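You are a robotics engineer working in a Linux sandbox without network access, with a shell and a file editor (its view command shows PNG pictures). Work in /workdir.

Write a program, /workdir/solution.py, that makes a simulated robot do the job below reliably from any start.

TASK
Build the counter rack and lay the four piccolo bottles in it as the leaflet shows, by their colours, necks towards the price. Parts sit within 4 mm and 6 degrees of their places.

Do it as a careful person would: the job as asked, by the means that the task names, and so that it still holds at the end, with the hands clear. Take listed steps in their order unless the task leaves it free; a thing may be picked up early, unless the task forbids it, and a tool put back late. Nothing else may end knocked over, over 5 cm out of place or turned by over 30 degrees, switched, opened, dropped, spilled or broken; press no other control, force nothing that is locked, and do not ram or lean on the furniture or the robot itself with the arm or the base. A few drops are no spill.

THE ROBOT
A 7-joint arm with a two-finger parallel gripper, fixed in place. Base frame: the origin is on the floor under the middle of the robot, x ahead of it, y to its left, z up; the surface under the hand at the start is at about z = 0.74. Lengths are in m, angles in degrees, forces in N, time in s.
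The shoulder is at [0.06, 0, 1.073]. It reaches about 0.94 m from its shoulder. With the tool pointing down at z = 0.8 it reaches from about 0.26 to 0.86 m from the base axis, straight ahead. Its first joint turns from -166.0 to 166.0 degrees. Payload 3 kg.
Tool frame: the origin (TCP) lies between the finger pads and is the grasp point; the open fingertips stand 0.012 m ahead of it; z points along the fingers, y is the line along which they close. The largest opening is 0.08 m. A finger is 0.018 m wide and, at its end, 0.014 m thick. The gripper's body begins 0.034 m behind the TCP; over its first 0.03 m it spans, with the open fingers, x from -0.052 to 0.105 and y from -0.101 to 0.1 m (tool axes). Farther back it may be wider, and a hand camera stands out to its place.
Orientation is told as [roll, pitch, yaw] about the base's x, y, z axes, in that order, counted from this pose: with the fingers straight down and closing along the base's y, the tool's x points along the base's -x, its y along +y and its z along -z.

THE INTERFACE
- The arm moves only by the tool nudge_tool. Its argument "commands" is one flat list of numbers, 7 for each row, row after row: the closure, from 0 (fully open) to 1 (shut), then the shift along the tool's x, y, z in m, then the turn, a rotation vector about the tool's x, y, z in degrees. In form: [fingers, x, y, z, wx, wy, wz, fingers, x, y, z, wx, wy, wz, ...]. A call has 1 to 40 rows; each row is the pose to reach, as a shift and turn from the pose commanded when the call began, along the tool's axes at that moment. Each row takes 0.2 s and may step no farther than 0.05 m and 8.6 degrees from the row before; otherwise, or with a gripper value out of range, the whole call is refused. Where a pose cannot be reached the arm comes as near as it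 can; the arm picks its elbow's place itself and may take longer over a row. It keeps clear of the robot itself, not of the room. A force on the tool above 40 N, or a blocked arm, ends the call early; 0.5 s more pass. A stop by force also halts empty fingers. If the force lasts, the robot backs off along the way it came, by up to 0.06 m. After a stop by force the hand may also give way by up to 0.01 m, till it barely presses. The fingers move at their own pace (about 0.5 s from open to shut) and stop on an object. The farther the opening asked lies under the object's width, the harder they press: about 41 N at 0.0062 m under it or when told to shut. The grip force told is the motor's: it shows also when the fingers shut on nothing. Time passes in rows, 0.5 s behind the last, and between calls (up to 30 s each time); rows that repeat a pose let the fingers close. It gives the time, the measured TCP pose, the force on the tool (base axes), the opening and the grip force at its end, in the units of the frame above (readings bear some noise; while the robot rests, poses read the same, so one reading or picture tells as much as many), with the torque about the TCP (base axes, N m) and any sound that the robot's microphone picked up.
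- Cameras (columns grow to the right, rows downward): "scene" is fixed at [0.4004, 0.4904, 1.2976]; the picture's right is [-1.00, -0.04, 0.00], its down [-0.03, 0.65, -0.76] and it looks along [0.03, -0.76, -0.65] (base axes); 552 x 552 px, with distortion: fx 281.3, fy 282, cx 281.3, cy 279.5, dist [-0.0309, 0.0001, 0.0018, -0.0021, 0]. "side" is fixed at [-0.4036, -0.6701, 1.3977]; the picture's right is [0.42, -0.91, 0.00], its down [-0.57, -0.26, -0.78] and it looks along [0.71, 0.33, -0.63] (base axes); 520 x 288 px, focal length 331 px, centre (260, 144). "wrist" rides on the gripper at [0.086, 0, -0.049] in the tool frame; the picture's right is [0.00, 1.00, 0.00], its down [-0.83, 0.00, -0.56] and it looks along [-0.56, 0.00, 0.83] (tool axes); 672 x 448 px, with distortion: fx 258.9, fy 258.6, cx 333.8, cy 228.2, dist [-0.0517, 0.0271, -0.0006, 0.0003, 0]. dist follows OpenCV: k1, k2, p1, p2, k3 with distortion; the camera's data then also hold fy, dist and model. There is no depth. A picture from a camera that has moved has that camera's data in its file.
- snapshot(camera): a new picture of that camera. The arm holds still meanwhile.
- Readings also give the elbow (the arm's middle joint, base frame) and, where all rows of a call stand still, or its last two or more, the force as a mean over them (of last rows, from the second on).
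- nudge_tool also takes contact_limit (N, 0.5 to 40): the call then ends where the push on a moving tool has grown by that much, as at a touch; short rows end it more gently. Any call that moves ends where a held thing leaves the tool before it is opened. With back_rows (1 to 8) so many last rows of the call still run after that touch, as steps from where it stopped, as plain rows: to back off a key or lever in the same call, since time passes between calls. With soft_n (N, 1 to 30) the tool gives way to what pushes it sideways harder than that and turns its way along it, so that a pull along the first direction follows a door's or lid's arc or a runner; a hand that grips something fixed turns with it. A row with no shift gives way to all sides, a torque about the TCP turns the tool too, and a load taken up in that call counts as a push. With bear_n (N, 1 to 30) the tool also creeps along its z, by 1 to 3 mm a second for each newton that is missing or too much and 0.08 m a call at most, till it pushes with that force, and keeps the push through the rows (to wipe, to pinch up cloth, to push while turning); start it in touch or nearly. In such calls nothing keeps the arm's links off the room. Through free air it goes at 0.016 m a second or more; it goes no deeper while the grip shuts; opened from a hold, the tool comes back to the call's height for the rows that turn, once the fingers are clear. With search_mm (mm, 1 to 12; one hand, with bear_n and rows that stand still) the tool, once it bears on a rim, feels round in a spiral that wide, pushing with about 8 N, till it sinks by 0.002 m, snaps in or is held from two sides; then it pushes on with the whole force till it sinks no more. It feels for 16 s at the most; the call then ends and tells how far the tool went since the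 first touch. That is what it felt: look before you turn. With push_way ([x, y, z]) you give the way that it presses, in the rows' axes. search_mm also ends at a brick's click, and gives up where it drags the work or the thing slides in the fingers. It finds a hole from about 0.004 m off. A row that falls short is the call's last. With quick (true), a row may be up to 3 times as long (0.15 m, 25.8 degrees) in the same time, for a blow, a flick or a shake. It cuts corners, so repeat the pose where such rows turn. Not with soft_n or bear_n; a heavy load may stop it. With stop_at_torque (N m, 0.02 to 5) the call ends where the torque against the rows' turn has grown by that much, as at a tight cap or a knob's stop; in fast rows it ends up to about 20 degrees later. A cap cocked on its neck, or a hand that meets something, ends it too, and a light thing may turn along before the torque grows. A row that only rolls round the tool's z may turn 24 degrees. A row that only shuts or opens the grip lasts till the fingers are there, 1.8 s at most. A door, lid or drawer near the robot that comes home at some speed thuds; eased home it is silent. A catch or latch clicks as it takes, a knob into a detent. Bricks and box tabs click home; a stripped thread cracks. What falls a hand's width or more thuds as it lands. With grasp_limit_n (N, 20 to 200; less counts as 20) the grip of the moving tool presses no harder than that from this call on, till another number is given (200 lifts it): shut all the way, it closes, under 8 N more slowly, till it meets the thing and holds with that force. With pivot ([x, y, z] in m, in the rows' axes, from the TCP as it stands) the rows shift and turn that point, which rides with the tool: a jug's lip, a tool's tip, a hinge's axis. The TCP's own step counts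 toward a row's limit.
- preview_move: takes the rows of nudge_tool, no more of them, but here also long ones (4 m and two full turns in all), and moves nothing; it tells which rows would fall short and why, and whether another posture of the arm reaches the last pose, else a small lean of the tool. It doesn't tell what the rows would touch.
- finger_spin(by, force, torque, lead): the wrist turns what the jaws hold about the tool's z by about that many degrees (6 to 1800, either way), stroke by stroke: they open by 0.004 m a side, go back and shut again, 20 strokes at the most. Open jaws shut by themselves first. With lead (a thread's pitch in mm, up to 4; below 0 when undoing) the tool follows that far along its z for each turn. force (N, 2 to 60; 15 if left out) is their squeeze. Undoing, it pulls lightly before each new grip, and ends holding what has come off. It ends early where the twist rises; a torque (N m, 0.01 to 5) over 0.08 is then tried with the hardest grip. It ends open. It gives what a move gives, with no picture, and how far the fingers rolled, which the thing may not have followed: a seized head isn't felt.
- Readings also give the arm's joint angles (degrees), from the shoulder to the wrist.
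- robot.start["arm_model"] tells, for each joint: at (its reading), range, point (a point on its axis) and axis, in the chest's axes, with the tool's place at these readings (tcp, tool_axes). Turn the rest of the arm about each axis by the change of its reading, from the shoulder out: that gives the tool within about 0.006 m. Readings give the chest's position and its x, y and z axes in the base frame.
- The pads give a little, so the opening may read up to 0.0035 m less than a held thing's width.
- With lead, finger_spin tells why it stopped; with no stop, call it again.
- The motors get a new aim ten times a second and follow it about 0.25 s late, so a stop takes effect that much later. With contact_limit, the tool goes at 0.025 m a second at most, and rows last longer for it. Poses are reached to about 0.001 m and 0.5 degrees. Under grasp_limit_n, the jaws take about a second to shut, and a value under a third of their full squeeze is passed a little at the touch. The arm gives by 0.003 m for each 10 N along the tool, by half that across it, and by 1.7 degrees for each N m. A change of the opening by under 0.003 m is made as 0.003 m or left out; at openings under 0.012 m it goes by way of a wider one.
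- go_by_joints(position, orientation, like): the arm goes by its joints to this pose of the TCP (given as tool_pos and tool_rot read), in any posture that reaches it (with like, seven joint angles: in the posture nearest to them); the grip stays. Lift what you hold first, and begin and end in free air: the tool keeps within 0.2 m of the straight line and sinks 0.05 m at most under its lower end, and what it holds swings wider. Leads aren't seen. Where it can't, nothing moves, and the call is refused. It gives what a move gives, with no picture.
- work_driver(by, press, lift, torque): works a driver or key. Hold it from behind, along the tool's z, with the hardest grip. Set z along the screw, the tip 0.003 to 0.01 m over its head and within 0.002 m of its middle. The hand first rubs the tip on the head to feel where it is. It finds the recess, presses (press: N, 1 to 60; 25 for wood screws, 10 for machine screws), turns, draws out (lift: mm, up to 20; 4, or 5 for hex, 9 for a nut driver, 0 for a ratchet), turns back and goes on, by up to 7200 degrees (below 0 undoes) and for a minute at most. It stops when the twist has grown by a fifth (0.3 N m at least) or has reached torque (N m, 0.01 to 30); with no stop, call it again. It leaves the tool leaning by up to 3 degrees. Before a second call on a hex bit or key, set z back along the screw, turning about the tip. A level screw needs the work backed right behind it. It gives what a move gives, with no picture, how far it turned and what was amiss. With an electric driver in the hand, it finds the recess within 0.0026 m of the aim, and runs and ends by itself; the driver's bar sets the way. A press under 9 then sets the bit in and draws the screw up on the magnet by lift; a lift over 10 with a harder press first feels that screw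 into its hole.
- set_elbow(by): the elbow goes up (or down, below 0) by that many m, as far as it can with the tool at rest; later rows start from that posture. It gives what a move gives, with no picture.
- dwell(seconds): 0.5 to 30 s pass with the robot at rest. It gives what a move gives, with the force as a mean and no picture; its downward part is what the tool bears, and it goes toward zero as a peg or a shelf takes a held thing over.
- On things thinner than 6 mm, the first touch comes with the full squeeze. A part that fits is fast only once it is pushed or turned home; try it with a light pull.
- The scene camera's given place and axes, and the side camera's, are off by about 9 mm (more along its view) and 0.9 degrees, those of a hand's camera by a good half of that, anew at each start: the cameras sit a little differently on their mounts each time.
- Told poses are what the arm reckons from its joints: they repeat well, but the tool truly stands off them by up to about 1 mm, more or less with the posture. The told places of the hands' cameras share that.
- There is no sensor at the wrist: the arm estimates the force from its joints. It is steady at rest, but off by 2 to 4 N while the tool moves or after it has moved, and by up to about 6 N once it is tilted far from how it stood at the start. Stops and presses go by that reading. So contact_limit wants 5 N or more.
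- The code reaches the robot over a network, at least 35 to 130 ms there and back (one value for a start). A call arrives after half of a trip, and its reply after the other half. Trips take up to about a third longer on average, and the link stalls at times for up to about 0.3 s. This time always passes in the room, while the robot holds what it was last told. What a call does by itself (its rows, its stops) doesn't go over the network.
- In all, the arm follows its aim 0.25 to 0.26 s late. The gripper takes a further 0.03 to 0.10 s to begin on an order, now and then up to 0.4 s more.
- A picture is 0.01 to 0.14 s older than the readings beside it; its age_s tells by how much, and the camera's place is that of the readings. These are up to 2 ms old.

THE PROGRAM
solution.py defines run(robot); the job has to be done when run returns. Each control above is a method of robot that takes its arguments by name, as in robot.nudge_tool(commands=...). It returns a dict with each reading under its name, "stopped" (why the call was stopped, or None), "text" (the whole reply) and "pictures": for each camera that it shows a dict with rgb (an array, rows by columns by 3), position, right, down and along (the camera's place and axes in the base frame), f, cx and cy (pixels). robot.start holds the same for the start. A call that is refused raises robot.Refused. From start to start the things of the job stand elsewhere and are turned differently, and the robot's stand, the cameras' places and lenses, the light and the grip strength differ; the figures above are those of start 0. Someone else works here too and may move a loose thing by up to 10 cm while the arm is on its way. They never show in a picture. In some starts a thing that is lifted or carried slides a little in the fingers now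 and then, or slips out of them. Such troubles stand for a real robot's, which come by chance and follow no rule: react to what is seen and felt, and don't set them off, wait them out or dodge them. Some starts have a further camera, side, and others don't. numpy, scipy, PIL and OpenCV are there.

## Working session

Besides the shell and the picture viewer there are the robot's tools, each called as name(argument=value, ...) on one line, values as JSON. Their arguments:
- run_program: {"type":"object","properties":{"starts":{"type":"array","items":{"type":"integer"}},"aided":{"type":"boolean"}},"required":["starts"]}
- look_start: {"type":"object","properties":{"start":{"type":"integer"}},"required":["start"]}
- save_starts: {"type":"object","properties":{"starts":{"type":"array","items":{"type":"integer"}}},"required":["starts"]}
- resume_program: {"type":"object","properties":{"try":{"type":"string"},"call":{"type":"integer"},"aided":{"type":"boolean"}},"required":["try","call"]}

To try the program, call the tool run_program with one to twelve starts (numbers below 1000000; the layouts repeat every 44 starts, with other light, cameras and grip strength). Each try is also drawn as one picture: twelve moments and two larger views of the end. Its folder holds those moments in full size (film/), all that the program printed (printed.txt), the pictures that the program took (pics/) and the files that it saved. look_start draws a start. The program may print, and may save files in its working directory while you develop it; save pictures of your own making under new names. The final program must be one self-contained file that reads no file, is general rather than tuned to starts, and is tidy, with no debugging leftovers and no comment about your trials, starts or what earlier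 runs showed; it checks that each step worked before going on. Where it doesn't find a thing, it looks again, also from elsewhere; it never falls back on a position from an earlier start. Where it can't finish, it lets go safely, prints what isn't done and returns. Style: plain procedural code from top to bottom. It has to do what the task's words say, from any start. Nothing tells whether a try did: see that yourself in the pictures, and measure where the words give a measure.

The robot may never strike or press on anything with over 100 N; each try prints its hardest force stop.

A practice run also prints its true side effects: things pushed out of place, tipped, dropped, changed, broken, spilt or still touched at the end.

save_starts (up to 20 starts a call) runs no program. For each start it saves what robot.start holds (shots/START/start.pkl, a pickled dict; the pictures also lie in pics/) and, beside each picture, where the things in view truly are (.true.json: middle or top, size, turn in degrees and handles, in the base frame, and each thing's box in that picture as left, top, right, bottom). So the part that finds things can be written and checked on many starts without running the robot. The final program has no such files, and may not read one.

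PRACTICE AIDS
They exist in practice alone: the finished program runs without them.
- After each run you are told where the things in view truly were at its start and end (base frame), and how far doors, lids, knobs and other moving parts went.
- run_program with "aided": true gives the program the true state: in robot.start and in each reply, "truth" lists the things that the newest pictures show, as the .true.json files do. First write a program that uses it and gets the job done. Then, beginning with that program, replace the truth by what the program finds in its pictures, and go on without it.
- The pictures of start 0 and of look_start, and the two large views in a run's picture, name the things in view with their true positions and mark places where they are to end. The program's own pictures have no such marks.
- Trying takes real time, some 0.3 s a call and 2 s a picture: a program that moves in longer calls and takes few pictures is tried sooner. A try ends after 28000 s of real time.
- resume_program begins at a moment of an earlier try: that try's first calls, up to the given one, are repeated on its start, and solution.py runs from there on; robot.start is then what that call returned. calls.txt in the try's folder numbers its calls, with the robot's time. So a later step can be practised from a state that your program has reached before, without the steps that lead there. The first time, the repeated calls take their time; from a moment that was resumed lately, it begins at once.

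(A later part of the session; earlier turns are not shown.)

View /workdir/tmp/m519.png

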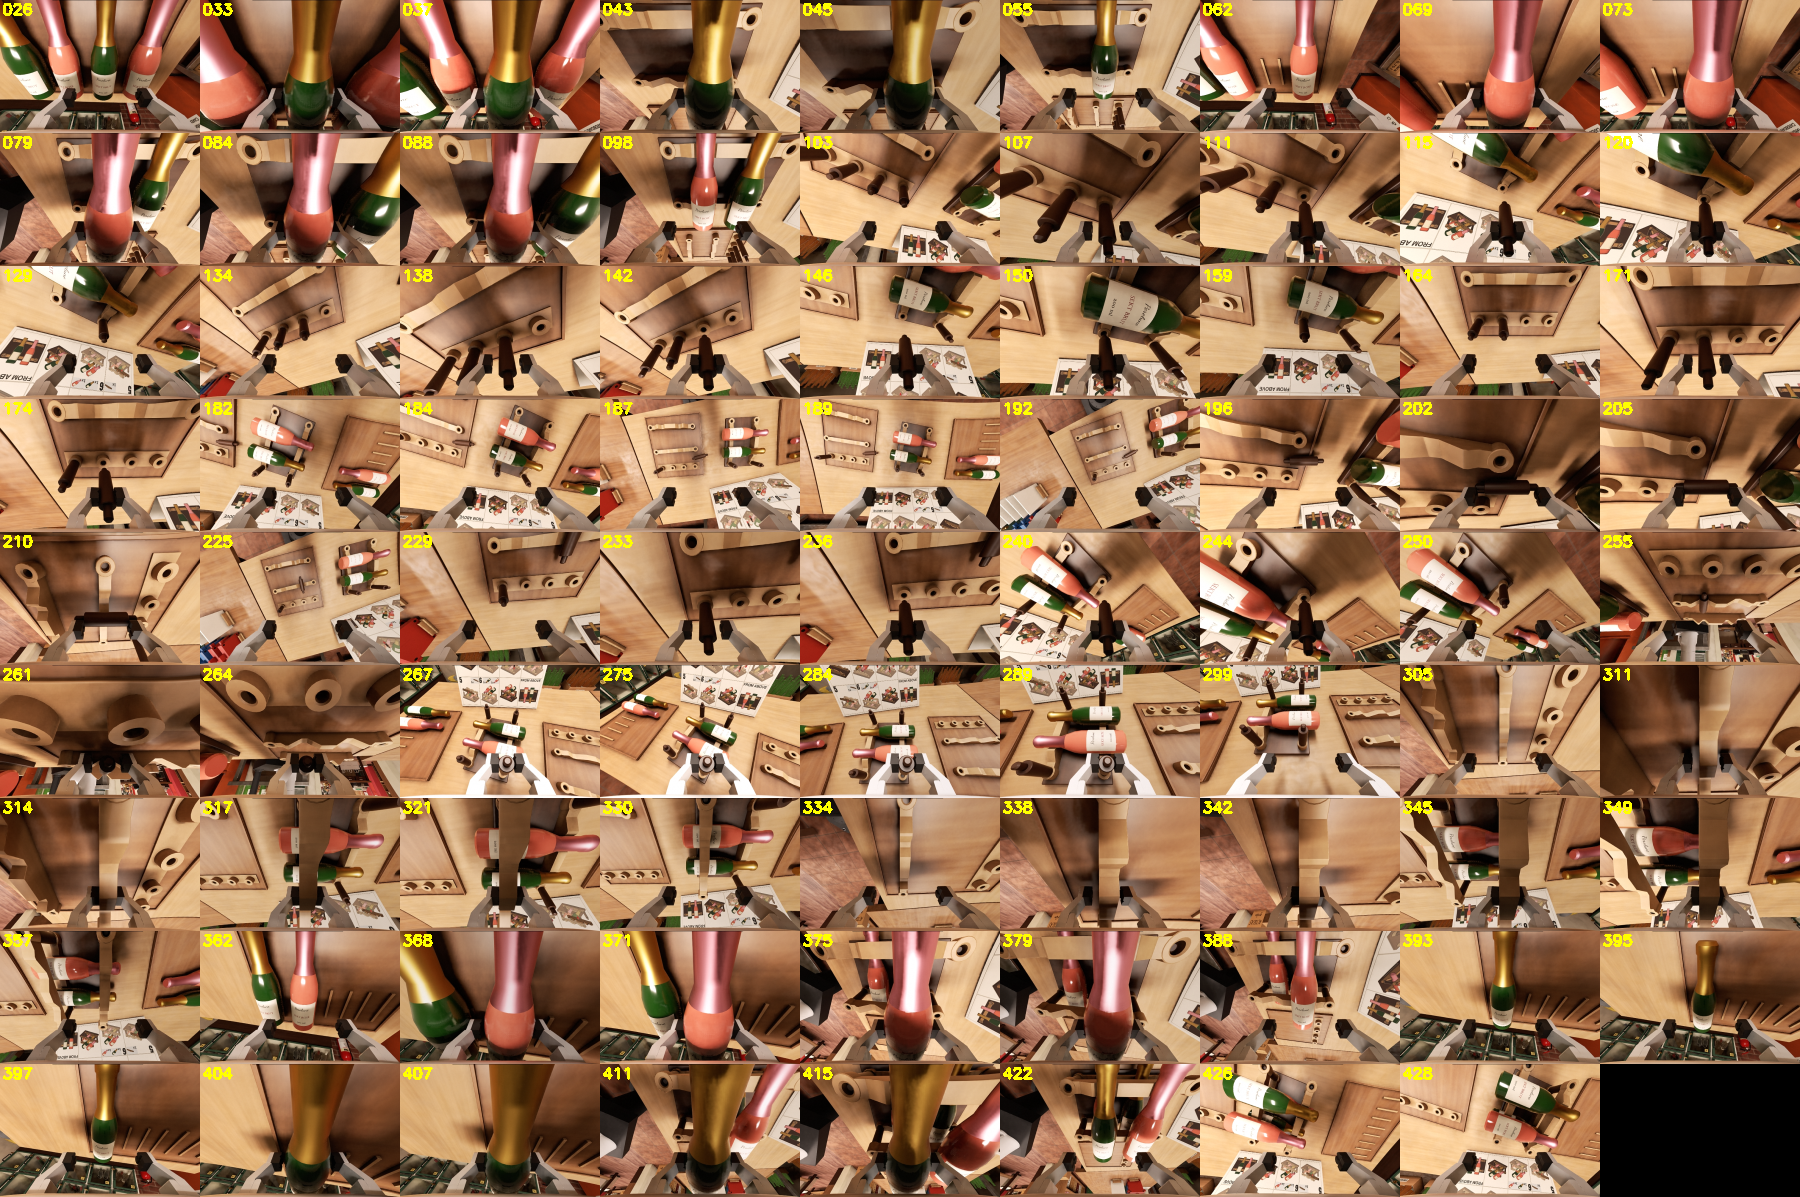

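View /workdir/tmp/m521.png

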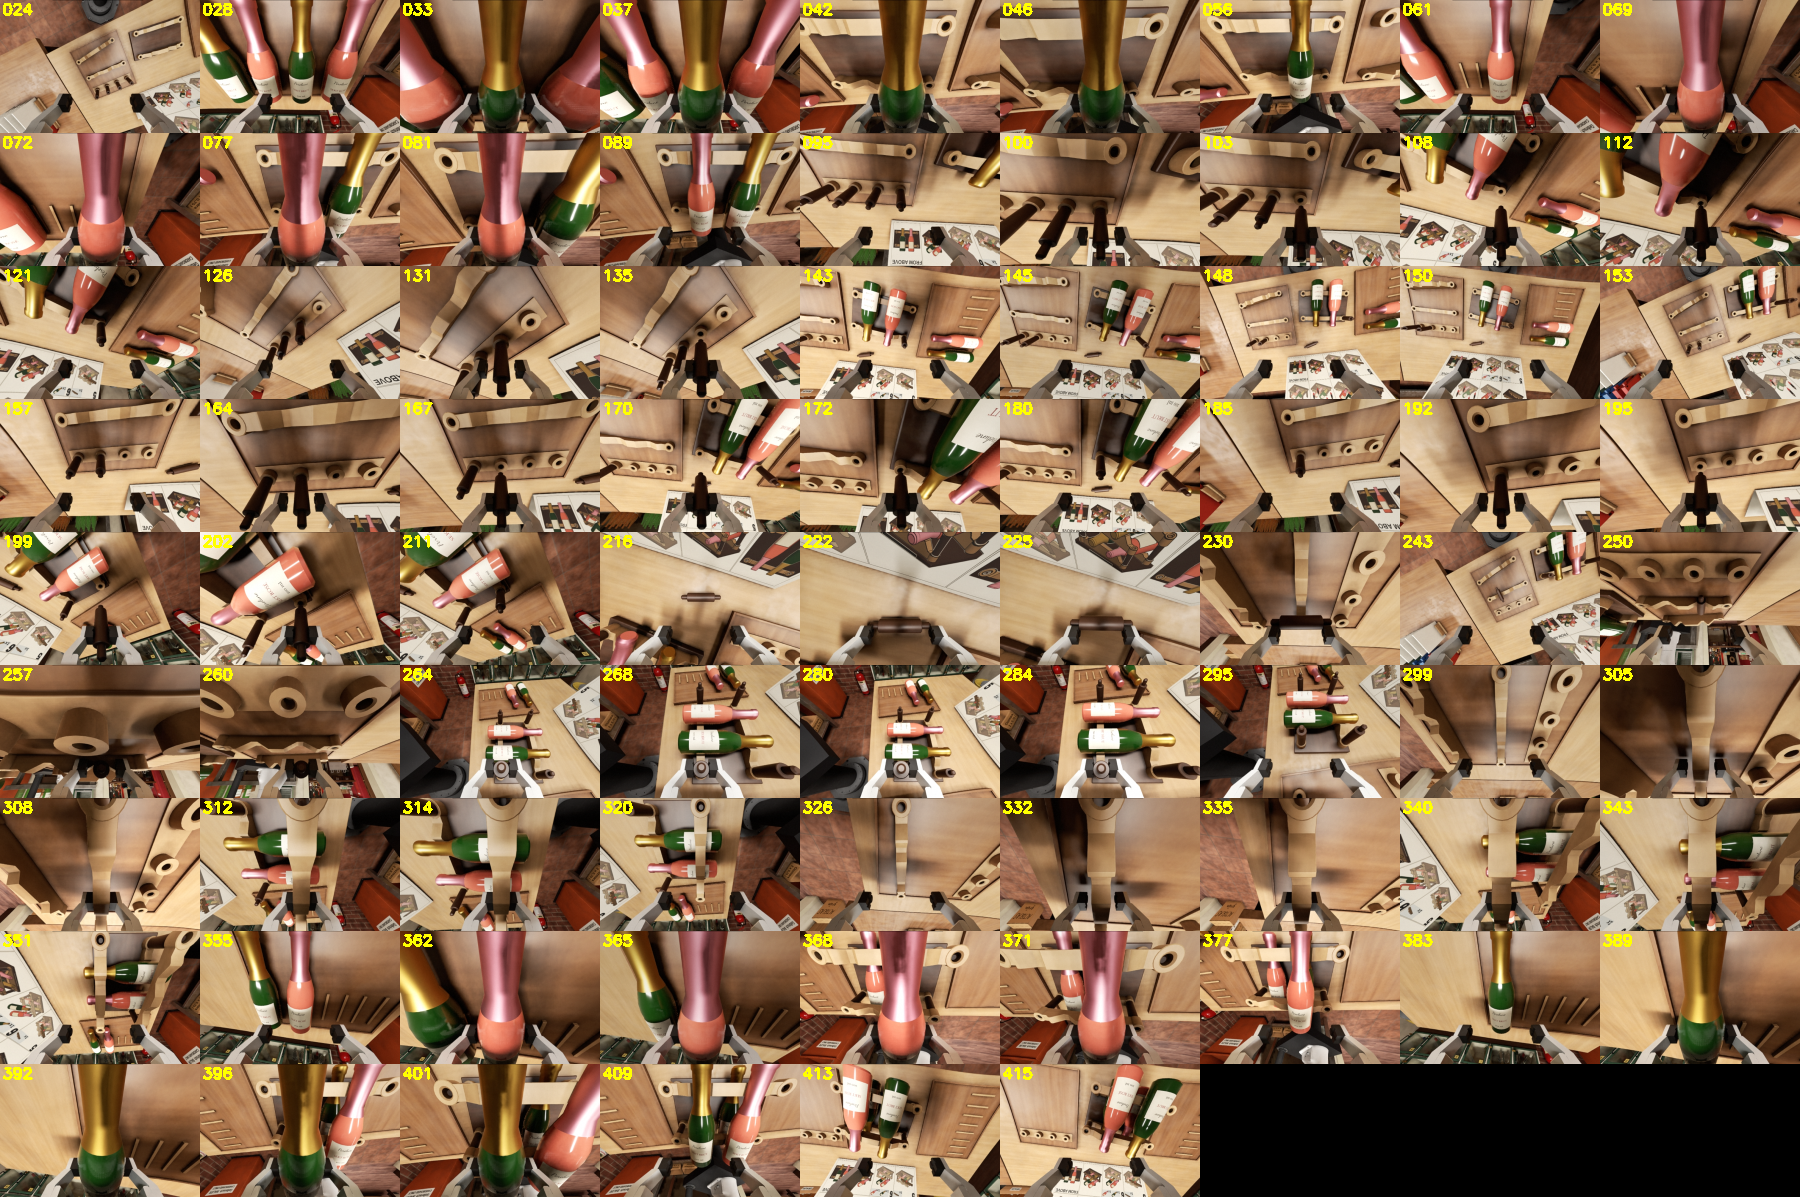

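View /workdir/tmp/m526.png

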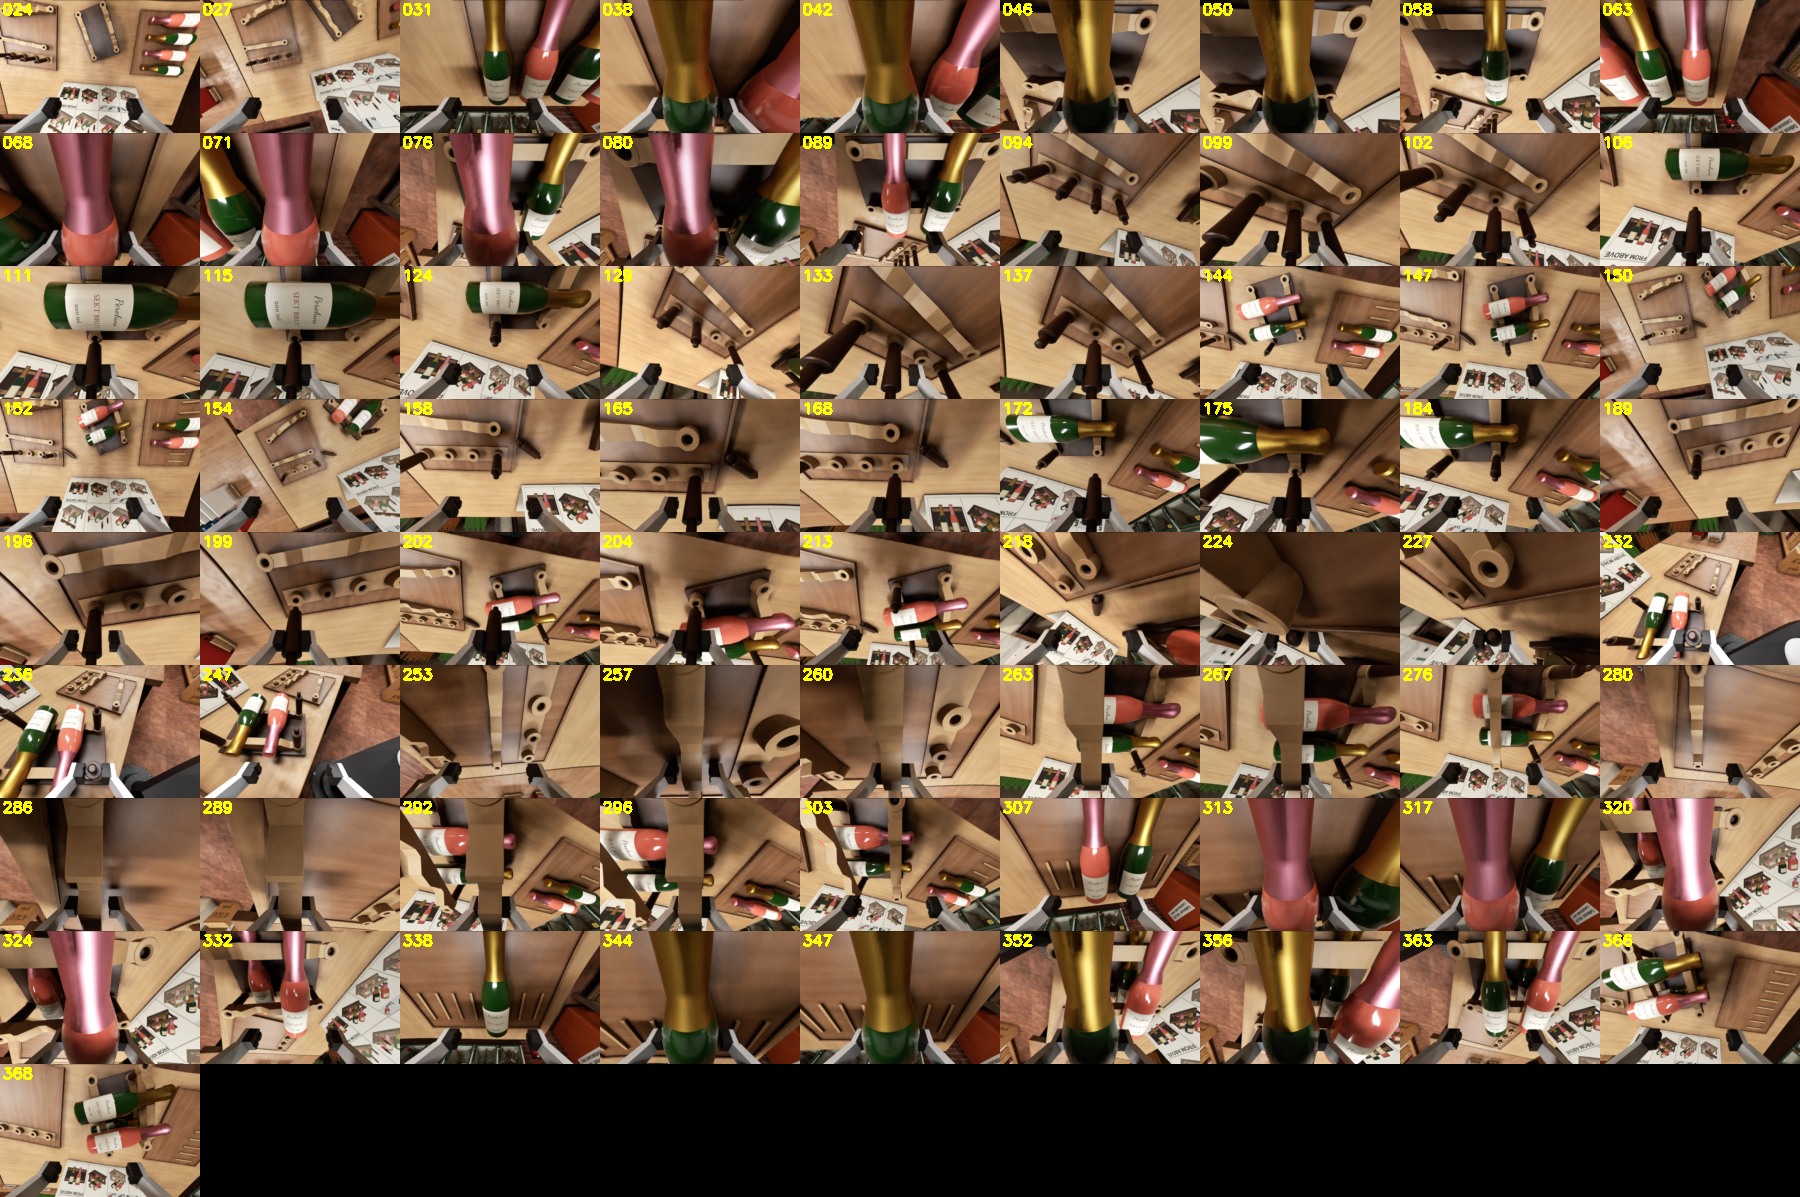

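```bash
cd /workdir && python - <<'E'
import cv2,numpy as np
cv2.imwrite('/workdir/tmp/a.png',cv2.resize(np.vstack([cv2.imread(f'/workdir/tmp/m{s}.png') for s in (522,524)]),None,fx=.8,fy=.8,interpolation=cv2.INTER_AREA))
E
md5sum solution.py
```

```text
0182a22c9f63b37ce32b6929026aec06  solution.py
```

View /workdir/tmp/a.png

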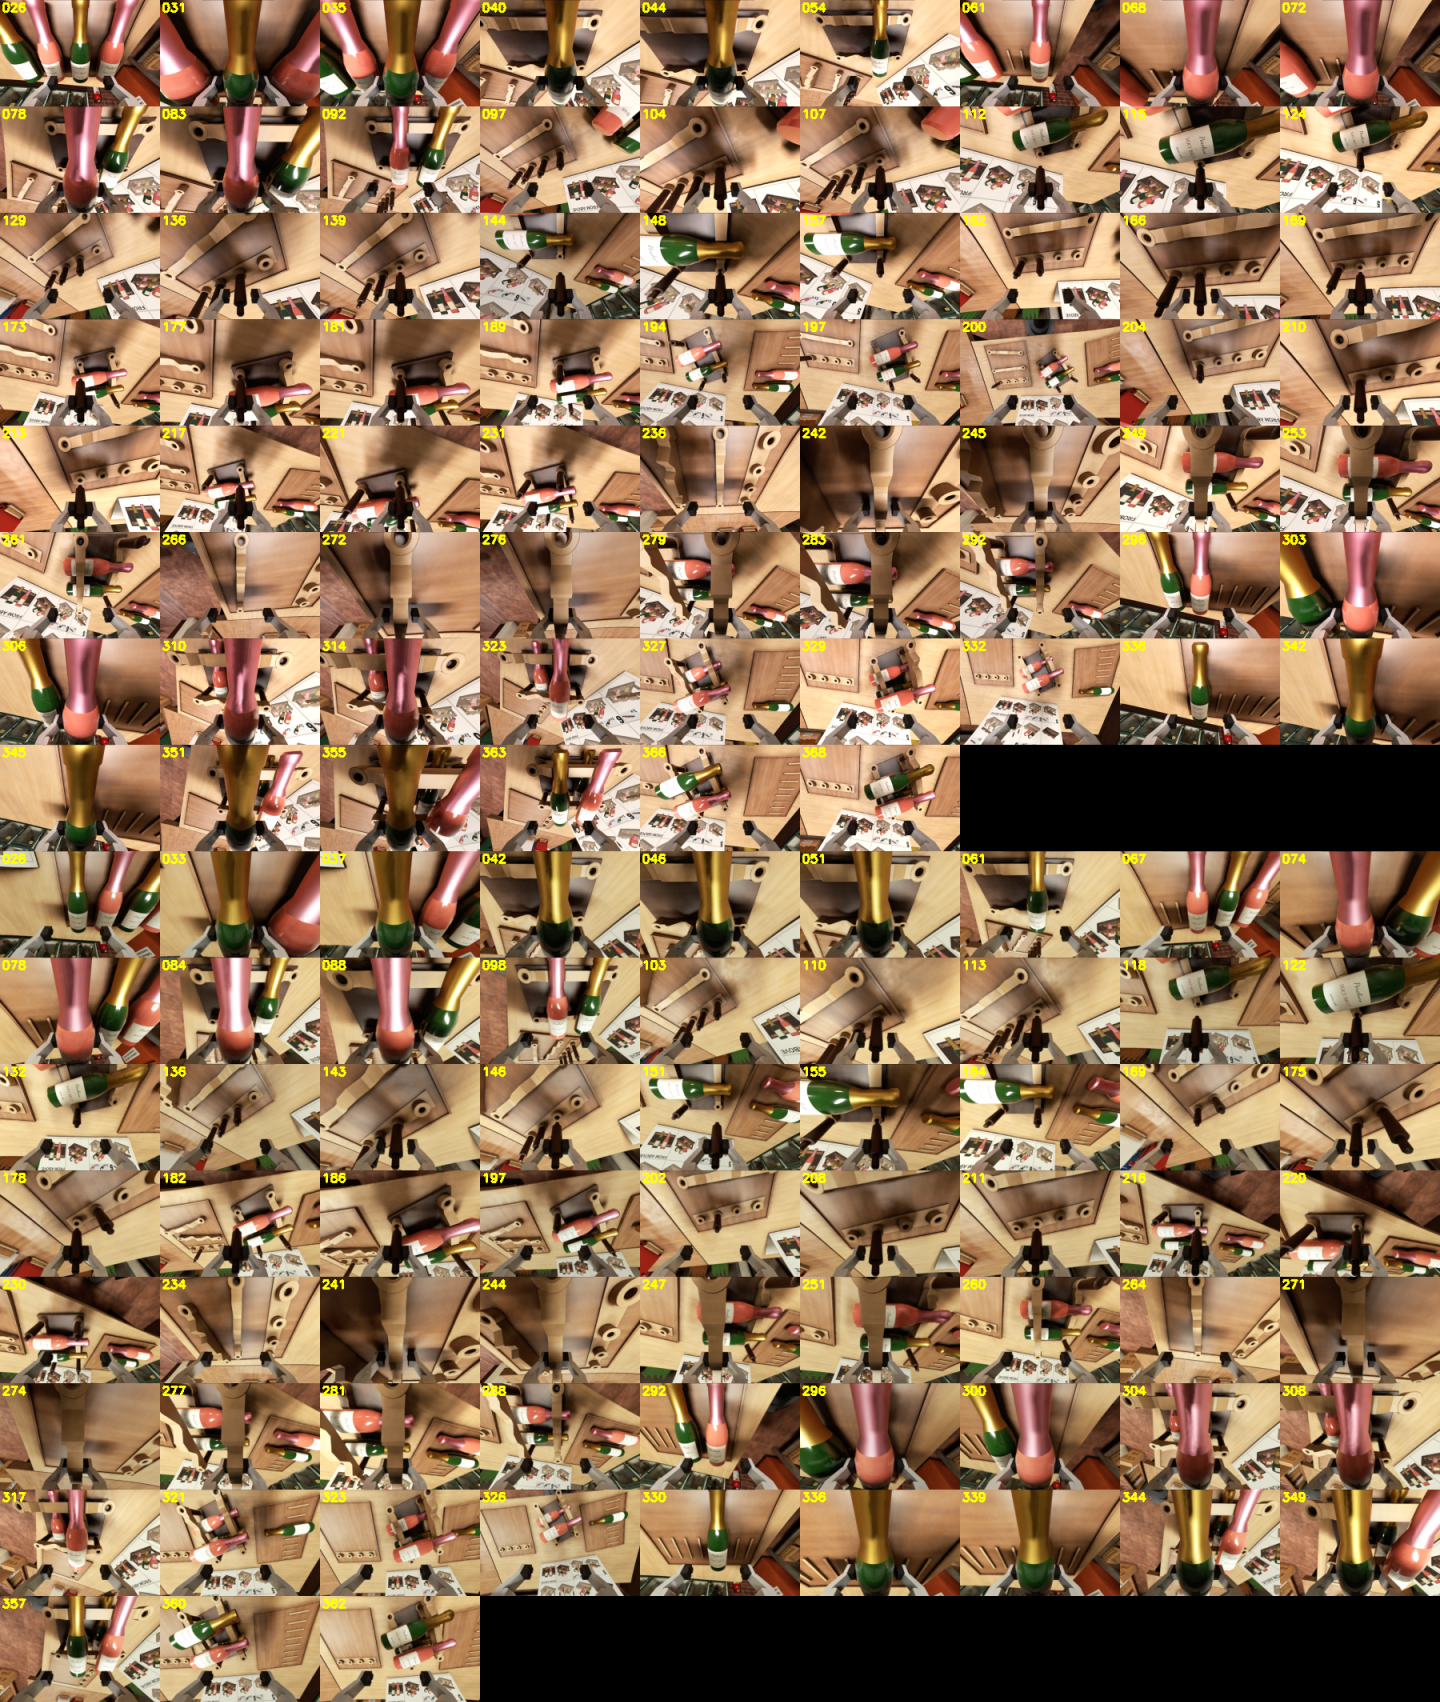

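run_program(starts=[540,541,542,543,544,545,546,547,575,576,580,583])

```text
start 540: the program ran to its end; ended at 441 s after 299 calls; force stops 0; side effects: none; picture: runs/078_start540/film.png
truly, at the start (base frame, m): rack plinth middle [0.303, 0.403, 0.767], turned -97.0 degrees; rack post middle [0.58, 0.321, 0.798], turned -55.0 degrees; rack post middle [0.614, 0.272, 0.798], turned -55.0 degrees; rack post middle [0.648, 0.222, 0.798], turned -55.0 degrees; rack post middle [0.683, 0.173, 0.798], turned -55.0 degrees; low cradle rail middle [0.557, 0.195, 0.762], turned -55.0 degrees; tall cradle rail middle [0.484, 0.144, 0.768], turned -55.0 degrees; piccolo bottle middle [0.061, 0.631, 0.775], turned 36.0 degrees; piccolo bottle middle [0.001, 0.588, 0.775], turned 36.0 degrees; piccolo bottle middle [0.122, 0.674, 0.775], turned 36.0 degrees; piccolo bottle middle [0.182, 0.717, 0.775], turned 36.0 degrees; parts board middle [0.549, 0.19, 0.754], turned -55.0 degrees
truly, at the end (base frame, m): rack plinth middle [0.303, 0.403, 0.767], turned -97.0 degrees; rack post middle [0.372, 0.495, 0.807], turned -50.0 degrees; rack post middle [0.259, 0.509, 0.807], turned 17.0 degrees; rack post middle [0.347, 0.297, 0.807], turned -7.0 degrees; rack post middle [0.234, 0.311, 0.807], turned -17.0 degrees; low cradle rail middle [0.359, 0.396, 0.849], turned 83.0 degrees; tall cradle rail middle [0.247, 0.411, 0.855], turned 83.0 degrees; piccolo bottle middle [0.301, 0.363, 0.876], turned -97.0 degrees; piccolo bottle middle [0.311, 0.443, 0.876], turned -97.0 degrees; piccolo bottle middle [0.301, 0.363, 0.796], turned -97.0 degrees; piccolo bottle middle [0.312, 0.442, 0.796], turned -97.0 degrees; parts board middle [0.549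, 0.19, 0.754], turned -55.0 degrees; leaflet middle [0.474, 0.728, 0.873], turned -46.0 degrees

start 541: the program ran to its end; ended at 442 s after 305 calls; force stops 0; side effects: none; picture: runs/078_start541/film.png
truly, at the start (base frame, m): rack plinth middle [0.369, 0.439, 0.767], turned 141.0 degrees; rack post middle [0.6, 0.342, 0.798], turned -48.0 degrees; rack post middle [0.64, 0.297, 0.798], turned -48.0 degrees; rack post middle [0.68, 0.253, 0.798], turned -48.0 degrees; rack post middle [0.72, 0.208, 0.798], turned -48.0 degrees; low cradle rail middle [0.593, 0.215, 0.762], turned -48.0 degrees; tall cradle rail middle [0.526, 0.155, 0.768], turned -48.0 degrees; piccolo bottle middle [0.141, 0.647, 0.775], turned 44.0 degrees; piccolo bottle middle [0.088, 0.596, 0.775], turned 44.0 degrees; piccolo bottle middle [0.195, 0.698, 0.775], turned 44.0 degrees; piccolo bottle middle [0.248, 0.749, 0.775], turned 44.0 degrees; parts board middle [0.586, 0.208, 0.754], turned -48.0 degrees
truly, at the end (base frame, m): rack plinth middle [0.369, 0.439, 0.767], turned 141.0 degrees; rack post middle [0.483, 0.421, 0.807], turned -14.0 degrees; rack post middle [0.328, 0.546, 0.807], turned 22.0 degrees; rack post middle [0.411, 0.332, 0.807], turned 56.0 degrees; rack post middle [0.256, 0.457, 0.807], turned 31.0 degrees; low cradle rail middle [0.334, 0.395, 0.849], turned 141.0 degrees; tall cradle rail middle [0.405, 0.484, 0.855], turned 141.0 degrees; piccolo bottle middle [0.398, 0.411, 0.796], turned 141.0 degrees; piccolo bottle middle [0.336, 0.461, 0.796], turned 141.0 degrees; piccolo bottle middle [0.398, 0.412, 0.876], turned 141.0 degrees; piccolo bottle middle [0.336, 0.462, 0.876], turned 141.0 degrees; leaflet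 middle [0.652, 0.595, 0.873], turned -48.0 degrees; parts board middle [0.586, 0.208, 0.754], turned -48.0 degrees

start 542: the program ran to its end; ended at 446 s after 305 calls; force stops 0; side effects: none; picture: runs/078_start542/film.png
truly, at the start (base frame, m): rack plinth middle [0.448, 0.37, 0.767], turned -12.0 degrees; rack post middle [0.698, 0.292, 0.798], turned -44.0 degrees; rack post middle [0.741, 0.25, 0.798], turned -44.0 degrees; rack post middle [0.784, 0.208, 0.798], turned -44.0 degrees; rack post middle [0.827, 0.166, 0.798], turned -44.0 degrees; low cradle rail middle [0.699, 0.165, 0.762], turned -44.0 degrees; tall cradle rail middle [0.612, 0.115, 0.768], turned -76.0 degrees; piccolo bottle middle [0.147, 0.605, 0.775], turned 53.0 degrees; piccolo bottle middle [0.103, 0.545, 0.775], turned 53.0 degrees; piccolo bottle middle [0.192, 0.664, 0.775], turned 53.0 degrees; piccolo bottle middle [0.236, 0.723, 0.775], turned 53.0 degrees; parts board middle [0.692, 0.157, 0.754], turned -44.0 degrees
truly, at the end (base frame, m): rack plinth middle [0.448, 0.37, 0.767], turned -12.0 degrees; rack post middle [0.558, 0.404, 0.807], turned -80.0 degrees; rack post middle [0.363, 0.446, 0.807], turned -61.0 degrees; rack post middle [0.534, 0.293, 0.807], turned -12.0 degrees; rack post middle [0.338, 0.335, 0.807], turned -9.0 degrees; low cradle rail middle [0.46, 0.425, 0.849], turned -12.0 degrees; tall cradle rail middle [0.436, 0.314, 0.855], turned 168.0 degrees; piccolo bottle middle [0.488, 0.365, 0.876], turned -12.0 degrees; piccolo bottle middle [0.488, 0.364, 0.796], turned -12.0 degrees; piccolo bottle middle [0.41, 0.381, 0.876], turned -12.0 degrees; piccolo bottle middle [0.41, 0.381, 0.796], turned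 -12.0 degrees; leaflet middle [0.605, 0.653, 0.873], turned -45.0 degrees; parts board middle [0.692, 0.157, 0.754], turned -44.0 degrees

start 543: the program ran to its end; ended at 511 s after 325 calls; force stops 0; side effects: none; picture: runs/078_start543/film.png
truly, at the start (base frame, m): rack plinth middle [0.374, 0.396, 0.767], turned 125.0 degrees; rack post middle [0.614, 0.265, 0.798], turned -50.0 degrees; rack post middle [0.653, 0.219, 0.798], turned -50.0 degrees; rack post middle [0.692, 0.173, 0.798], turned -50.0 degrees; rack post middle [0.731, 0.128, 0.798], turned -50.0 degrees; low cradle rail middle [0.604, 0.138, 0.762], turned -50.0 degrees; tall cradle rail middle [0.535, 0.08, 0.768], turned -50.0 degrees; piccolo bottle middle [0.11, 0.574, 0.775], turned 53.0 degrees; piccolo bottle middle [0.066, 0.514, 0.775], turned 53.0 degrees; piccolo bottle middle [0.154, 0.633, 0.775], turned 53.0 degrees; piccolo bottle middle [0.198, 0.693, 0.775], turned 53.0 degrees; parts board middle [0.133, 0.601, 0.747], turned -37.0 degrees
truly, at the end (base frame, m): rack plinth middle [0.374, 0.396, 0.767], turned 125.0 degrees; rack post middle [0.363, 0.51, 0.807], turned 9.0 degrees; rack post middle [0.478, 0.347, 0.807], turned -34.0 degrees; rack post middle [0.27, 0.444, 0.807], turned 45.0 degrees; rack post middle [0.386, 0.282, 0.807], turned 19.0 degrees; low cradle rail middle [0.328, 0.363, 0.849], turned 125.0 degrees; tall cradle rail middle [0.42, 0.429, 0.855], turned 125.0 degrees; piccolo bottle middle [0.348, 0.427, 0.876], turned 126.0 degrees; piccolo bottle middle [0.395, 0.362, 0.876], turned 126.0 degrees; piccolo bottle middle [0.348, 0.427, 0.796], turned 125.0 degrees; piccolo bottle middle [0.394,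 0.361, 0.796], turned 125.0 degrees; leaflet middle [0.641, 0.579, 0.873], turned -34.0 degrees; parts board middle [0.596, 0.132, 0.754], turned -50.0 degrees

start 544: the program ran to its end; ended at 541 s after 327 calls; force stops 0; side effects: none; picture: runs/078_start544/film.png
truly, at the start (base frame, m): rack plinth middle [0.415, 0.39, 0.767], turned -161.0 degrees; rack post middle [0.655, 0.271, 0.798], turned -38.0 degrees; rack post middle [0.703, 0.234, 0.798], turned -38.0 degrees; rack post middle [0.751, 0.198, 0.798], turned -38.0 degrees; rack post middle [0.798, 0.161, 0.798], turned -38.0 degrees; low cradle rail middle [0.672, 0.145, 0.762], turned -38.0 degrees; tall cradle rail middle [0.617, 0.073, 0.768], turned -38.0 degrees; piccolo bottle middle [0.141, 0.613, 0.775], turned 37.0 degrees; piccolo bottle middle [0.082, 0.568, 0.775], turned 37.0 degrees; piccolo bottle middle [0.2, 0.657, 0.775], turned 37.0 degrees; piccolo bottle middle [0.259, 0.702, 0.775], turned 37.0 degrees; parts board middle [0.17, 0.633, 0.747], turned -53.0 degrees
truly, at the end (base frame, m): rack plinth middle [0.415, 0.39, 0.767], turned -161.0 degrees; rack post middle [0.491, 0.476, 0.807], turned 2.0 degrees; rack post middle [0.302, 0.411, 0.807], turned -24.0 degrees; rack post middle [0.528, 0.369, 0.807], turned 27.0 degrees; rack post middle [0.339, 0.303, 0.807], turned -15.0 degrees; low cradle rail middle [0.433, 0.336, 0.849], turned 19.0 degrees; tall cradle rail middle [0.396, 0.444, 0.855], turned 19.0 degrees; piccolo bottle middle [0.453, 0.4, 0.796], turned -161.0 degrees; piccolo bottle middle [0.378, 0.374, 0.796], turned -161.0 degrees; piccolo bottle middle [0.453, 0.401, 0.876], turned -161.0 degrees; piccolo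 bottle middle [0.377, 0.374, 0.876], turned -161.0 degrees; leaflet middle [0.599, 0.682, 0.873], turned -35.0 degrees; parts board middle [0.666, 0.137, 0.754], turned -38.0 degrees

start 545: the program ran to its end; ended at 469 s after 319 calls; force stops 0; side effects: none; picture: runs/078_start545/film.png
truly, at the start (base frame, m): rack plinth middle [0.319, 0.401, 0.767], turned -15.0 degrees; rack post middle [0.589, 0.31, 0.798], turned -50.0 degrees; rack post middle [0.627, 0.264, 0.798], turned -50.0 degrees; rack post middle [0.666, 0.218, 0.798], turned -50.0 degrees; rack post middle [0.704, 0.172, 0.798], turned -50.0 degrees; low cradle rail middle [0.577, 0.184, 0.762], turned -50.0 degrees; tall cradle rail middle [0.508, 0.126, 0.768], turned -50.0 degrees; piccolo bottle middle [0.054, 0.638, 0.775], turned 48.0 degrees; piccolo bottle middle [0.004, 0.583, 0.775], turned 48.0 degrees; piccolo bottle middle [0.103, 0.693, 0.775], turned 48.0 degrees; piccolo bottle middle [0.153, 0.747, 0.775], turned 48.0 degrees; parts board middle [0.079, 0.663, 0.747], turned -42.0 degrees
truly, at the end (base frame, m): rack plinth middle [0.319, 0.401, 0.767], turned -15.0 degrees; rack post middle [0.431, 0.429, 0.807], turned -50.0 degrees; rack post middle [0.401, 0.32, 0.807], turned -31.0 degrees; rack post middle [0.238, 0.482, 0.807], turned 79.0 degrees; rack post middle [0.208, 0.372, 0.807], turned -6.0 degrees; low cradle rail middle [0.335, 0.455, 0.849], turned -15.0 degrees; tall cradle rail middle [0.305, 0.346, 0.855], turned 165.0 degrees; piccolo bottle middle [0.282, 0.416, 0.796], turned -15.0 degrees; piccolo bottle middle [0.359, 0.395, 0.796], turned -15.0 degrees; piccolo bottle middle [0.282, 0.415, 0.876], turned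 -16.0 degrees; piccolo bottle middle [0.36, 0.395, 0.876], turned -16.0 degrees; leaflet middle [0.508, 0.7, 0.873], turned -37.0 degrees; parts board middle [0.57, 0.177, 0.754], turned -50.0 degrees

start 546: the program ran to its end; ended at 456 s after 323 calls; force stops 0; side effects: none; picture: runs/078_start546/film.png
truly, at the start (base frame, m): rack plinth middle [0.498, 0.118, 0.767], turned 24.0 degrees; rack post middle [0.619, -0.086, 0.798], turned -83.0 degrees; rack post middle [0.627, -0.146, 0.798], turned -83.0 degrees; rack post middle [0.634, -0.205, 0.798], turned -83.0 degrees; rack post middle [0.642, -0.265, 0.798], turned -83.0 degrees; low cradle rail middle [0.541, -0.187, 0.762], turned -83.0 degrees; tall cradle rail middle [0.452, -0.198, 0.768], turned -83.0 degrees; piccolo bottle middle [0.483, 0.421, 0.775], turned 5.0 degrees; piccolo bottle middle [0.409, 0.414, 0.775], turned 5.0 degrees; piccolo bottle middle [0.556, 0.427, 0.775], turned 5.0 degrees; piccolo bottle middle [0.63, 0.434, 0.775], turned 5.0 degrees; parts board middle [0.518, 0.422, 0.747], turned -85.0 degrees
truly, at the end (base frame, m): rack plinth middle [0.498, 0.118, 0.767], turned 24.0 degrees; rack post middle [0.612, 0.108, 0.807], turned -20.0 degrees; rack post middle [0.565, 0.211, 0.807], turned -29.0 degrees; rack post middle [0.431, 0.025, 0.807], turned -53.0 degrees; rack post middle [0.383, 0.129, 0.807], turned -50.0 degrees; low cradle rail middle [0.474, 0.17, 0.849], turned 24.0 degrees; tall cradle rail middle [0.522, 0.066, 0.855], turned 24.0 degrees; piccolo bottle middle [0.46, 0.105, 0.796], turned 24.0 degrees; piccolo bottle middle [0.533, 0.137, 0.796], turned 24.0 degrees; piccolo bottle middle [0.46, 0.105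, 0.876], turned 25.0 degrees; piccolo bottle middle [0.533, 0.138, 0.876], turned 25.0 degrees; parts board middle [0.531, -0.188, 0.754], turned -83.0 degrees; leaflet middle [0.84, 0.196, 0.873], turned -89.0 degrees

start 547: the program ran to its end; ended at 415 s after 298 calls; force stops 0; side effects: none; picture: runs/078_start547/film.png
truly, at the start (base frame, m): rack plinth middle [0.332, 0.37, 0.767], turned -134.0 degrees; rack post middle [0.576, 0.316, 0.798], turned -54.0 degrees; rack post middle [0.61, 0.267, 0.798], turned -54.0 degrees; rack post middle [0.645, 0.219, 0.798], turned -54.0 degrees; rack post middle [0.68, 0.17, 0.798], turned -54.0 degrees; low cradle rail middle [0.564, 0.206, 0.762], turned 106.0 degrees; tall cradle rail middle [0.482, 0.138, 0.768], turned -54.0 degrees; piccolo bottle middle [0.119, 0.554, 0.775], turned 41.0 degrees; piccolo bottle middle [0.063, 0.505, 0.775], turned 41.0 degrees; piccolo bottle middle [0.175, 0.602, 0.775], turned 41.0 degrees; piccolo bottle middle [0.231, 0.651, 0.775], turned 41.0 degrees; parts board middle [0.547, 0.185, 0.754], turned -54.0 degrees
truly, at the end (base frame, m): rack plinth middle [0.332, 0.37, 0.767], turned -134.0 degrees; rack post middle [0.36, 0.482, 0.807], turned -55.0 degrees; rack post middle [0.442, 0.402, 0.807], turned -4.0 degrees; rack post middle [0.222, 0.338, 0.807], turned 16.0 degrees; rack post middle [0.304, 0.259, 0.807], turned -38.0 degrees; low cradle rail middle [0.373, 0.331, 0.849], turned 46.0 degrees; tall cradle rail middle [0.291, 0.41, 0.855], turned 46.0 degrees; piccolo bottle middle [0.307, 0.339, 0.876], turned -134.0 degrees; piccolo bottle middle [0.362, 0.396, 0.876], turned -134.0 degrees; piccolo bottle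 middle [0.307, 0.338, 0.796], turned -134.0 degrees; piccolo bottle middle [0.362, 0.396, 0.796], turned -134.0 degrees; parts board middle [0.547, 0.185, 0.754], turned -54.0 degrees; leaflet middle [0.463, 0.719, 0.873], turned -35.0 degrees

start 575: the program ran to its end; ended at 423 s after 298 calls; force stops 0; side effects: none; picture: runs/078_start575/film.png
truly, at the start (base frame, m): rack plinth middle [0.518, 0.428, 0.767], turned -147.0 degrees; rack post middle [0.709, 0.34, 0.798], turned -47.0 degrees; rack post middle [0.75, 0.296, 0.798], turned -47.0 degrees; rack post middle [0.791, 0.252, 0.798], turned -47.0 degrees; rack post middle [0.833, 0.209, 0.798], turned -47.0 degrees; low cradle rail middle [0.705, 0.213, 0.762], turned -47.0 degrees; tall cradle rail middle [0.64, 0.151, 0.768], turned -47.0 degrees; piccolo bottle middle [0.261, 0.591, 0.775], turned 39.0 degrees; piccolo bottle middle [0.203, 0.544, 0.775], turned 39.0 degrees; piccolo bottle middle [0.318, 0.638, 0.775], turned 39.0 degrees; piccolo bottle middle [0.375, 0.684, 0.775], turned 39.0 degrees; parts board middle [0.698, 0.206, 0.754], turned -47.0 degrees
truly, at the end (base frame, m): rack plinth middle [0.518, 0.428, 0.767], turned -147.0 degrees; rack post middle [0.57, 0.53, 0.807], turned 4.0 degrees; rack post middle [0.403, 0.42, 0.807], turned -21.0 degrees; rack post middle [0.632, 0.435, 0.807], turned -3.0 degrees; rack post middle [0.466, 0.325, 0.807], turned -29.0 degrees; low cradle rail middle [0.549, 0.38, 0.849], turned 33.0 degrees; tall cradle rail middle [0.487, 0.475, 0.855], turned 33.0 degrees; piccolo bottle middle [0.486, 0.403, 0.876], turned -147.0 degrees; piccolo bottle middle [0.553, 0.447, 0.876], turned -147.0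 degrees; piccolo bottle middle [0.486, 0.403, 0.796], turned -147.0 degrees; piccolo bottle middle [0.554, 0.446, 0.796], turned -147.0 degrees; leaflet middle [0.659, 0.665, 0.873], turned -47.0 degrees; parts board middle [0.698, 0.206, 0.754], turned -47.0 degrees

start 576: the program ran to its end; ended at 414 s after 303 calls; force stops 0; side effects: none; picture: runs/078_start576/film.png
truly, at the start (base frame, m): rack plinth middle [0.369, 0.429, 0.767], turned -20.0 degrees; rack post middle [0.582, 0.347, 0.798], turned -40.0 degrees; rack post middle [0.628, 0.308, 0.798], turned -40.0 degrees; rack post middle [0.674, 0.27, 0.798], turned -40.0 degrees; rack post middle [0.721, 0.232, 0.798], turned -40.0 degrees; low cradle rail middle [0.576, 0.219, 0.762], turned 138.0 degrees; tall cradle rail middle [0.536, 0.151, 0.768], turned -40.0 degrees; piccolo bottle middle [0.117, 0.637, 0.775], turned 37.0 degrees; piccolo bottle middle [0.058, 0.593, 0.775], turned 37.0 degrees; piccolo bottle middle [0.176, 0.682, 0.775], turned 37.0 degrees; piccolo bottle middle [0.236, 0.726, 0.775], turned 37.0 degrees; parts board middle [0.147, 0.657, 0.747], turned -53.0 degrees
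truly, at the end (base frame, m): rack plinth middle [0.369, 0.429, 0.767], turned -20.0 degrees; rack post middle [0.294, 0.517, 0.807], turned 57.0 degrees; rack post middle [0.444, 0.342, 0.807], turned 2.0 degrees; rack post middle [0.255, 0.409, 0.807], turned -8.0 degrees; rack post middle [0.482, 0.449, 0.807], turned 11.0 degrees; low cradle rail middle [0.388, 0.482, 0.849], turned 160.0 degrees; tall cradle rail middle [0.35, 0.375, 0.855], turned -20.0 degrees; piccolo bottle middle [0.332, 0.445, 0.796], turned -20.0 degrees; piccolo bottle middle [0.408, 0.419, 0.796], turned -20.0 degrees; piccolo bottle middle [0.332, 0.445, 0.876], turned -19.0 degrees; piccolo bottle middle [0.408, 0.419, 0.876], turned -19.0 degrees; leaflet middle [0.664, 0.615, 0.873], turned -59.0 degrees; parts board middle [0.588, 0.212, 0.754], turned -40.0 degrees

start 580: the program ran to its end; ended at 490 s after 326 calls; force stops 0; side effects: none; picture: runs/078_start580/film.png
truly, at the start (base frame, m): rack plinth middle [0.332, 0.383, 0.767], turned 174.0 degrees; rack post middle [0.635, 0.286, 0.798], turned -49.0 degrees; rack post middle [0.674, 0.241, 0.798], turned -49.0 degrees; rack post middle [0.714, 0.196, 0.798], turned -49.0 degrees; rack post middle [0.754, 0.151, 0.798], turned -49.0 degrees; low cradle rail middle [0.627, 0.159, 0.762], turned -49.0 degrees; tall cradle rail middle [0.559, 0.099, 0.768], turned -49.0 degrees; piccolo bottle middle [0.061, 0.599, 0.775], turned 47.0 degrees; piccolo bottle middle [0.011, 0.545, 0.775], turned 47.0 degrees; piccolo bottle middle [0.112, 0.653, 0.775], turned 47.0 degrees; piccolo bottle middle [0.162, 0.707, 0.775], turned 47.0 degrees; parts board middle [0.087, 0.623, 0.747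], turned -43.0 degrees
truly, at the end (base frame, m): rack plinth middle [0.332, 0.383, 0.767], turned 174.0 degrees; rack post middle [0.436, 0.431, 0.807], turned -5.0 degrees; rack post middle [0.426, 0.318, 0.807], turned -60.0 degrees; rack post middle [0.227, 0.336, 0.807], turned -55.0 degrees; rack post middle [0.238, 0.451, 0.807], turned 24.0 degrees; low cradle rail middle [0.326, 0.327, 0.849], turned -6.0 degrees; tall cradle rail middle [0.337, 0.441, 0.855], turned -5.0 degrees; piccolo bottle middle [0.291, 0.382, 0.876], turned 174.0 degrees; piccolo bottle middle [0.371, 0.377, 0.876], turned 174.0 degrees; piccolo bottle middle [0.292, 0.385, 0.796], turned 174.0 degrees; piccolo bottle middle [0.371, 0.375, 0.796], turned 174.0 degrees; leaflet middle [0.524, 0.647, 0.873], turned -46.0 degrees; parts board middle [0.619, 0.152, 0.754], turned -48.0 degrees

start 583: the program ran to its end; ended at 526 s after 324 calls; force stops 0; side effects: none; picture: runs/078_start583/film.png
truly, at the start (base frame, m): rack plinth middle [0.364, 0.344, 0.767], turned -3.0 degrees; rack post middle [0.619, 0.243, 0.798], turned -36.0 degrees; rack post middle [0.668, 0.208, 0.798], turned -36.0 degrees; rack post middle [0.716, 0.172, 0.798], turned -36.0 degrees; rack post middle [0.765, 0.137, 0.798], turned -36.0 degrees; low cradle rail middle [0.611, 0.092, 0.762], turned -42.0 degrees; tall cradle rail middle [0.586, 0.045, 0.768], turned -36.0 degrees; piccolo bottle middle [0.11, 0.577, 0.775], turned 56.0 degrees; piccolo bottle middle [0.068, 0.516, 0.775], turned 56.0 degrees; piccolo bottle middle [0.151, 0.638, 0.775], turned 56.0 degrees; piccolo bottle middle [0.193, 0.699, 0.775], turned 56.0 degrees; parts board middle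 [0.131, 0.605, 0.747], turned -34.0 degrees
truly, at the end (base frame, m): rack plinth middle [0.364, 0.344, 0.767], turned -3.0 degrees; rack post middle [0.46, 0.281, 0.807], turned -33.0 degrees; rack post middle [0.467, 0.395, 0.807], turned -44.0 degrees; rack post middle [0.268, 0.407, 0.807], turned -39.0 degrees; rack post middle [0.261, 0.293, 0.807], turned 10.0 degrees; low cradle rail middle [0.368, 0.401, 0.849], turned -4.0 degrees; tall cradle rail middle [0.361, 0.287, 0.855], turned -3.0 degrees; piccolo bottle middle [0.405, 0.344, 0.876], turned -3.0 degrees; piccolo bottle middle [0.404, 0.346, 0.796], turned -3.0 degrees; piccolo bottle middle [0.325, 0.35, 0.876], turned -3.0 degrees; piccolo bottle middle [0.324, 0.351, 0.796], turned -3.0 degrees; leaflet middle [0.629, 0.565, 0.873], turned -43.0 degrees; parts board middle [0.633, 0.109, 0.754], turned -36.0 degrees
```

```bash
cd /workdir && export OMP_NUM_THREADS=1 && python tmp/ev.py <<'E'
540 303 403 -97 372 495 259 509 347 297 234 311 359 396 247 411 301 363 311 443 301 363 312 442
541 369 439 141 483 421 328 546 411 332 256 457 334 395 405 484 398 411 336 461 398 412 336 462
542 448 370 -12 558 404 363 446 534 293 338 335 460 425 436 314 488 365 488 364 410 381 410 381
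543 374 396 125 363 510 478 347 270 444 386 282 328 363 420 429 348 427 395 362 348 427 394 361
544 415 390 -161 491 476 302 411 528 369 339 303 433 336 396 444 453 400 378 374 453 401 377 374
545 319 401 -15 431 429 401 320 238 482 208 372 335 455 305 346 282 416 359 395 282 415 360 395
546 498 118 24 612 108 565 211 431 25 383 129 474 170 522 66 460 105 533 137 460 105 533 138
547 332 370 -134 360 482 442 402 222 338 304 259 373 331 291 410 307 339 362 396 307 338 362 396
575 518 428 -147 570 530 403 420 632 435 466 325 549 380 487 475 486 403 553 447 486 403 554 446
576 369 429 -20 294 517 444 342 255 409 482 449 388 482 350 375 332 445 408 419 332 445 408 419
580 332 383 174 436 431 426 318 227 336 238 451 326 327 337 441 291 382 371 377 292 385 371 375
583 364 344 -3 460 281 467 395 268 407 261 293 368 401 361 287 405 344 404 346 325 350 324 351
E
cat runs/078_*/printed.txt | sort | uniq -c; python tmp/ends.py tmp/e78.png runs/078_*; for r in runs/07[78]_*; do echo -n "${r#*start}:$(ls $r/pics/*wrist.png | wc -l) "; done; echo; for s in 543 544 545 546 580 583; do python tmp/mont.py tmp/m$s.png runs/078_start$s 8 200; done; python - <<'E'
import cv2,numpy as np
for o,ss in (('a',(543,544)),('b',(545,546)),('c',(580,583))):
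    cv2.imwrite(f'/workdir/tmp/{o}.png',cv2.resize(np.vstack([cv2.imread(f'/workdir/tmp/m{s}.png') for s in ss]),None,fx=.8,fy=.8,interpolation=cv2.INTER_AREA))
E
```

```text
540 max 1.2 [0.4 0.4 0.4 0.4 0.6 1.2 1.1 1.2 1.1 0.3]
541 max 1.4 [0.8 0.9 0.3 0.9 0.9 0.7 0.5 0.6 1.4 1.1]
542 max 1.6 [1.  1.1 0.5 0.3 0.8 0.3 0.6 1.6 1.3 1.3]
543 max 1.7 [0.7 0.2 1.2 1.5 0.8 0.8 0.6 1.7 0.6 0.3]
544 max 2.1 [0.5 0.4 0.4 0.5 0.6 0.5 1.4 0.9 2.1 1.7]
545 max 1.6 [1.3 0.2 0.8 0.4 1.6 0.8 1.  0.6 0.6 1.4]
546 max 1.5 [1.5 1.2 1.2 0.6 0.8 0.8 0.4 0.9 0.4 0.1]
547 max 0.7 [0.7 0.6 0.6 0.7 0.6 0.4 0.6 0.7 0.5 0.7]
575 max 1.3 [0.9 1.3 1.  1.1 0.2 0.8 0.6 0.9 0.6 0.5]
576 max 1.6 [0.6 0.9 0.8 0.8 0.7 0.7 1.6 0.1 1.6 0.1]
580 max 2.3 [2.3 2.2 0.9 1.  0.7 1.6 1.4 2.2 1.8 0.4]
583 max 2.1 [1.2 0.7 1.2 0.7 1.  0.1 2.1 0.2 0.7 0.9]
516:70 517:72 518:73 519:88 520:71 521:86 522:77 523:70 524:74 525:70 526:81 527:73 540:70 541:72 542:73 543:76 544:75 545:74 546:74 547:70 575:70 576:72 580:76 583:78 
```

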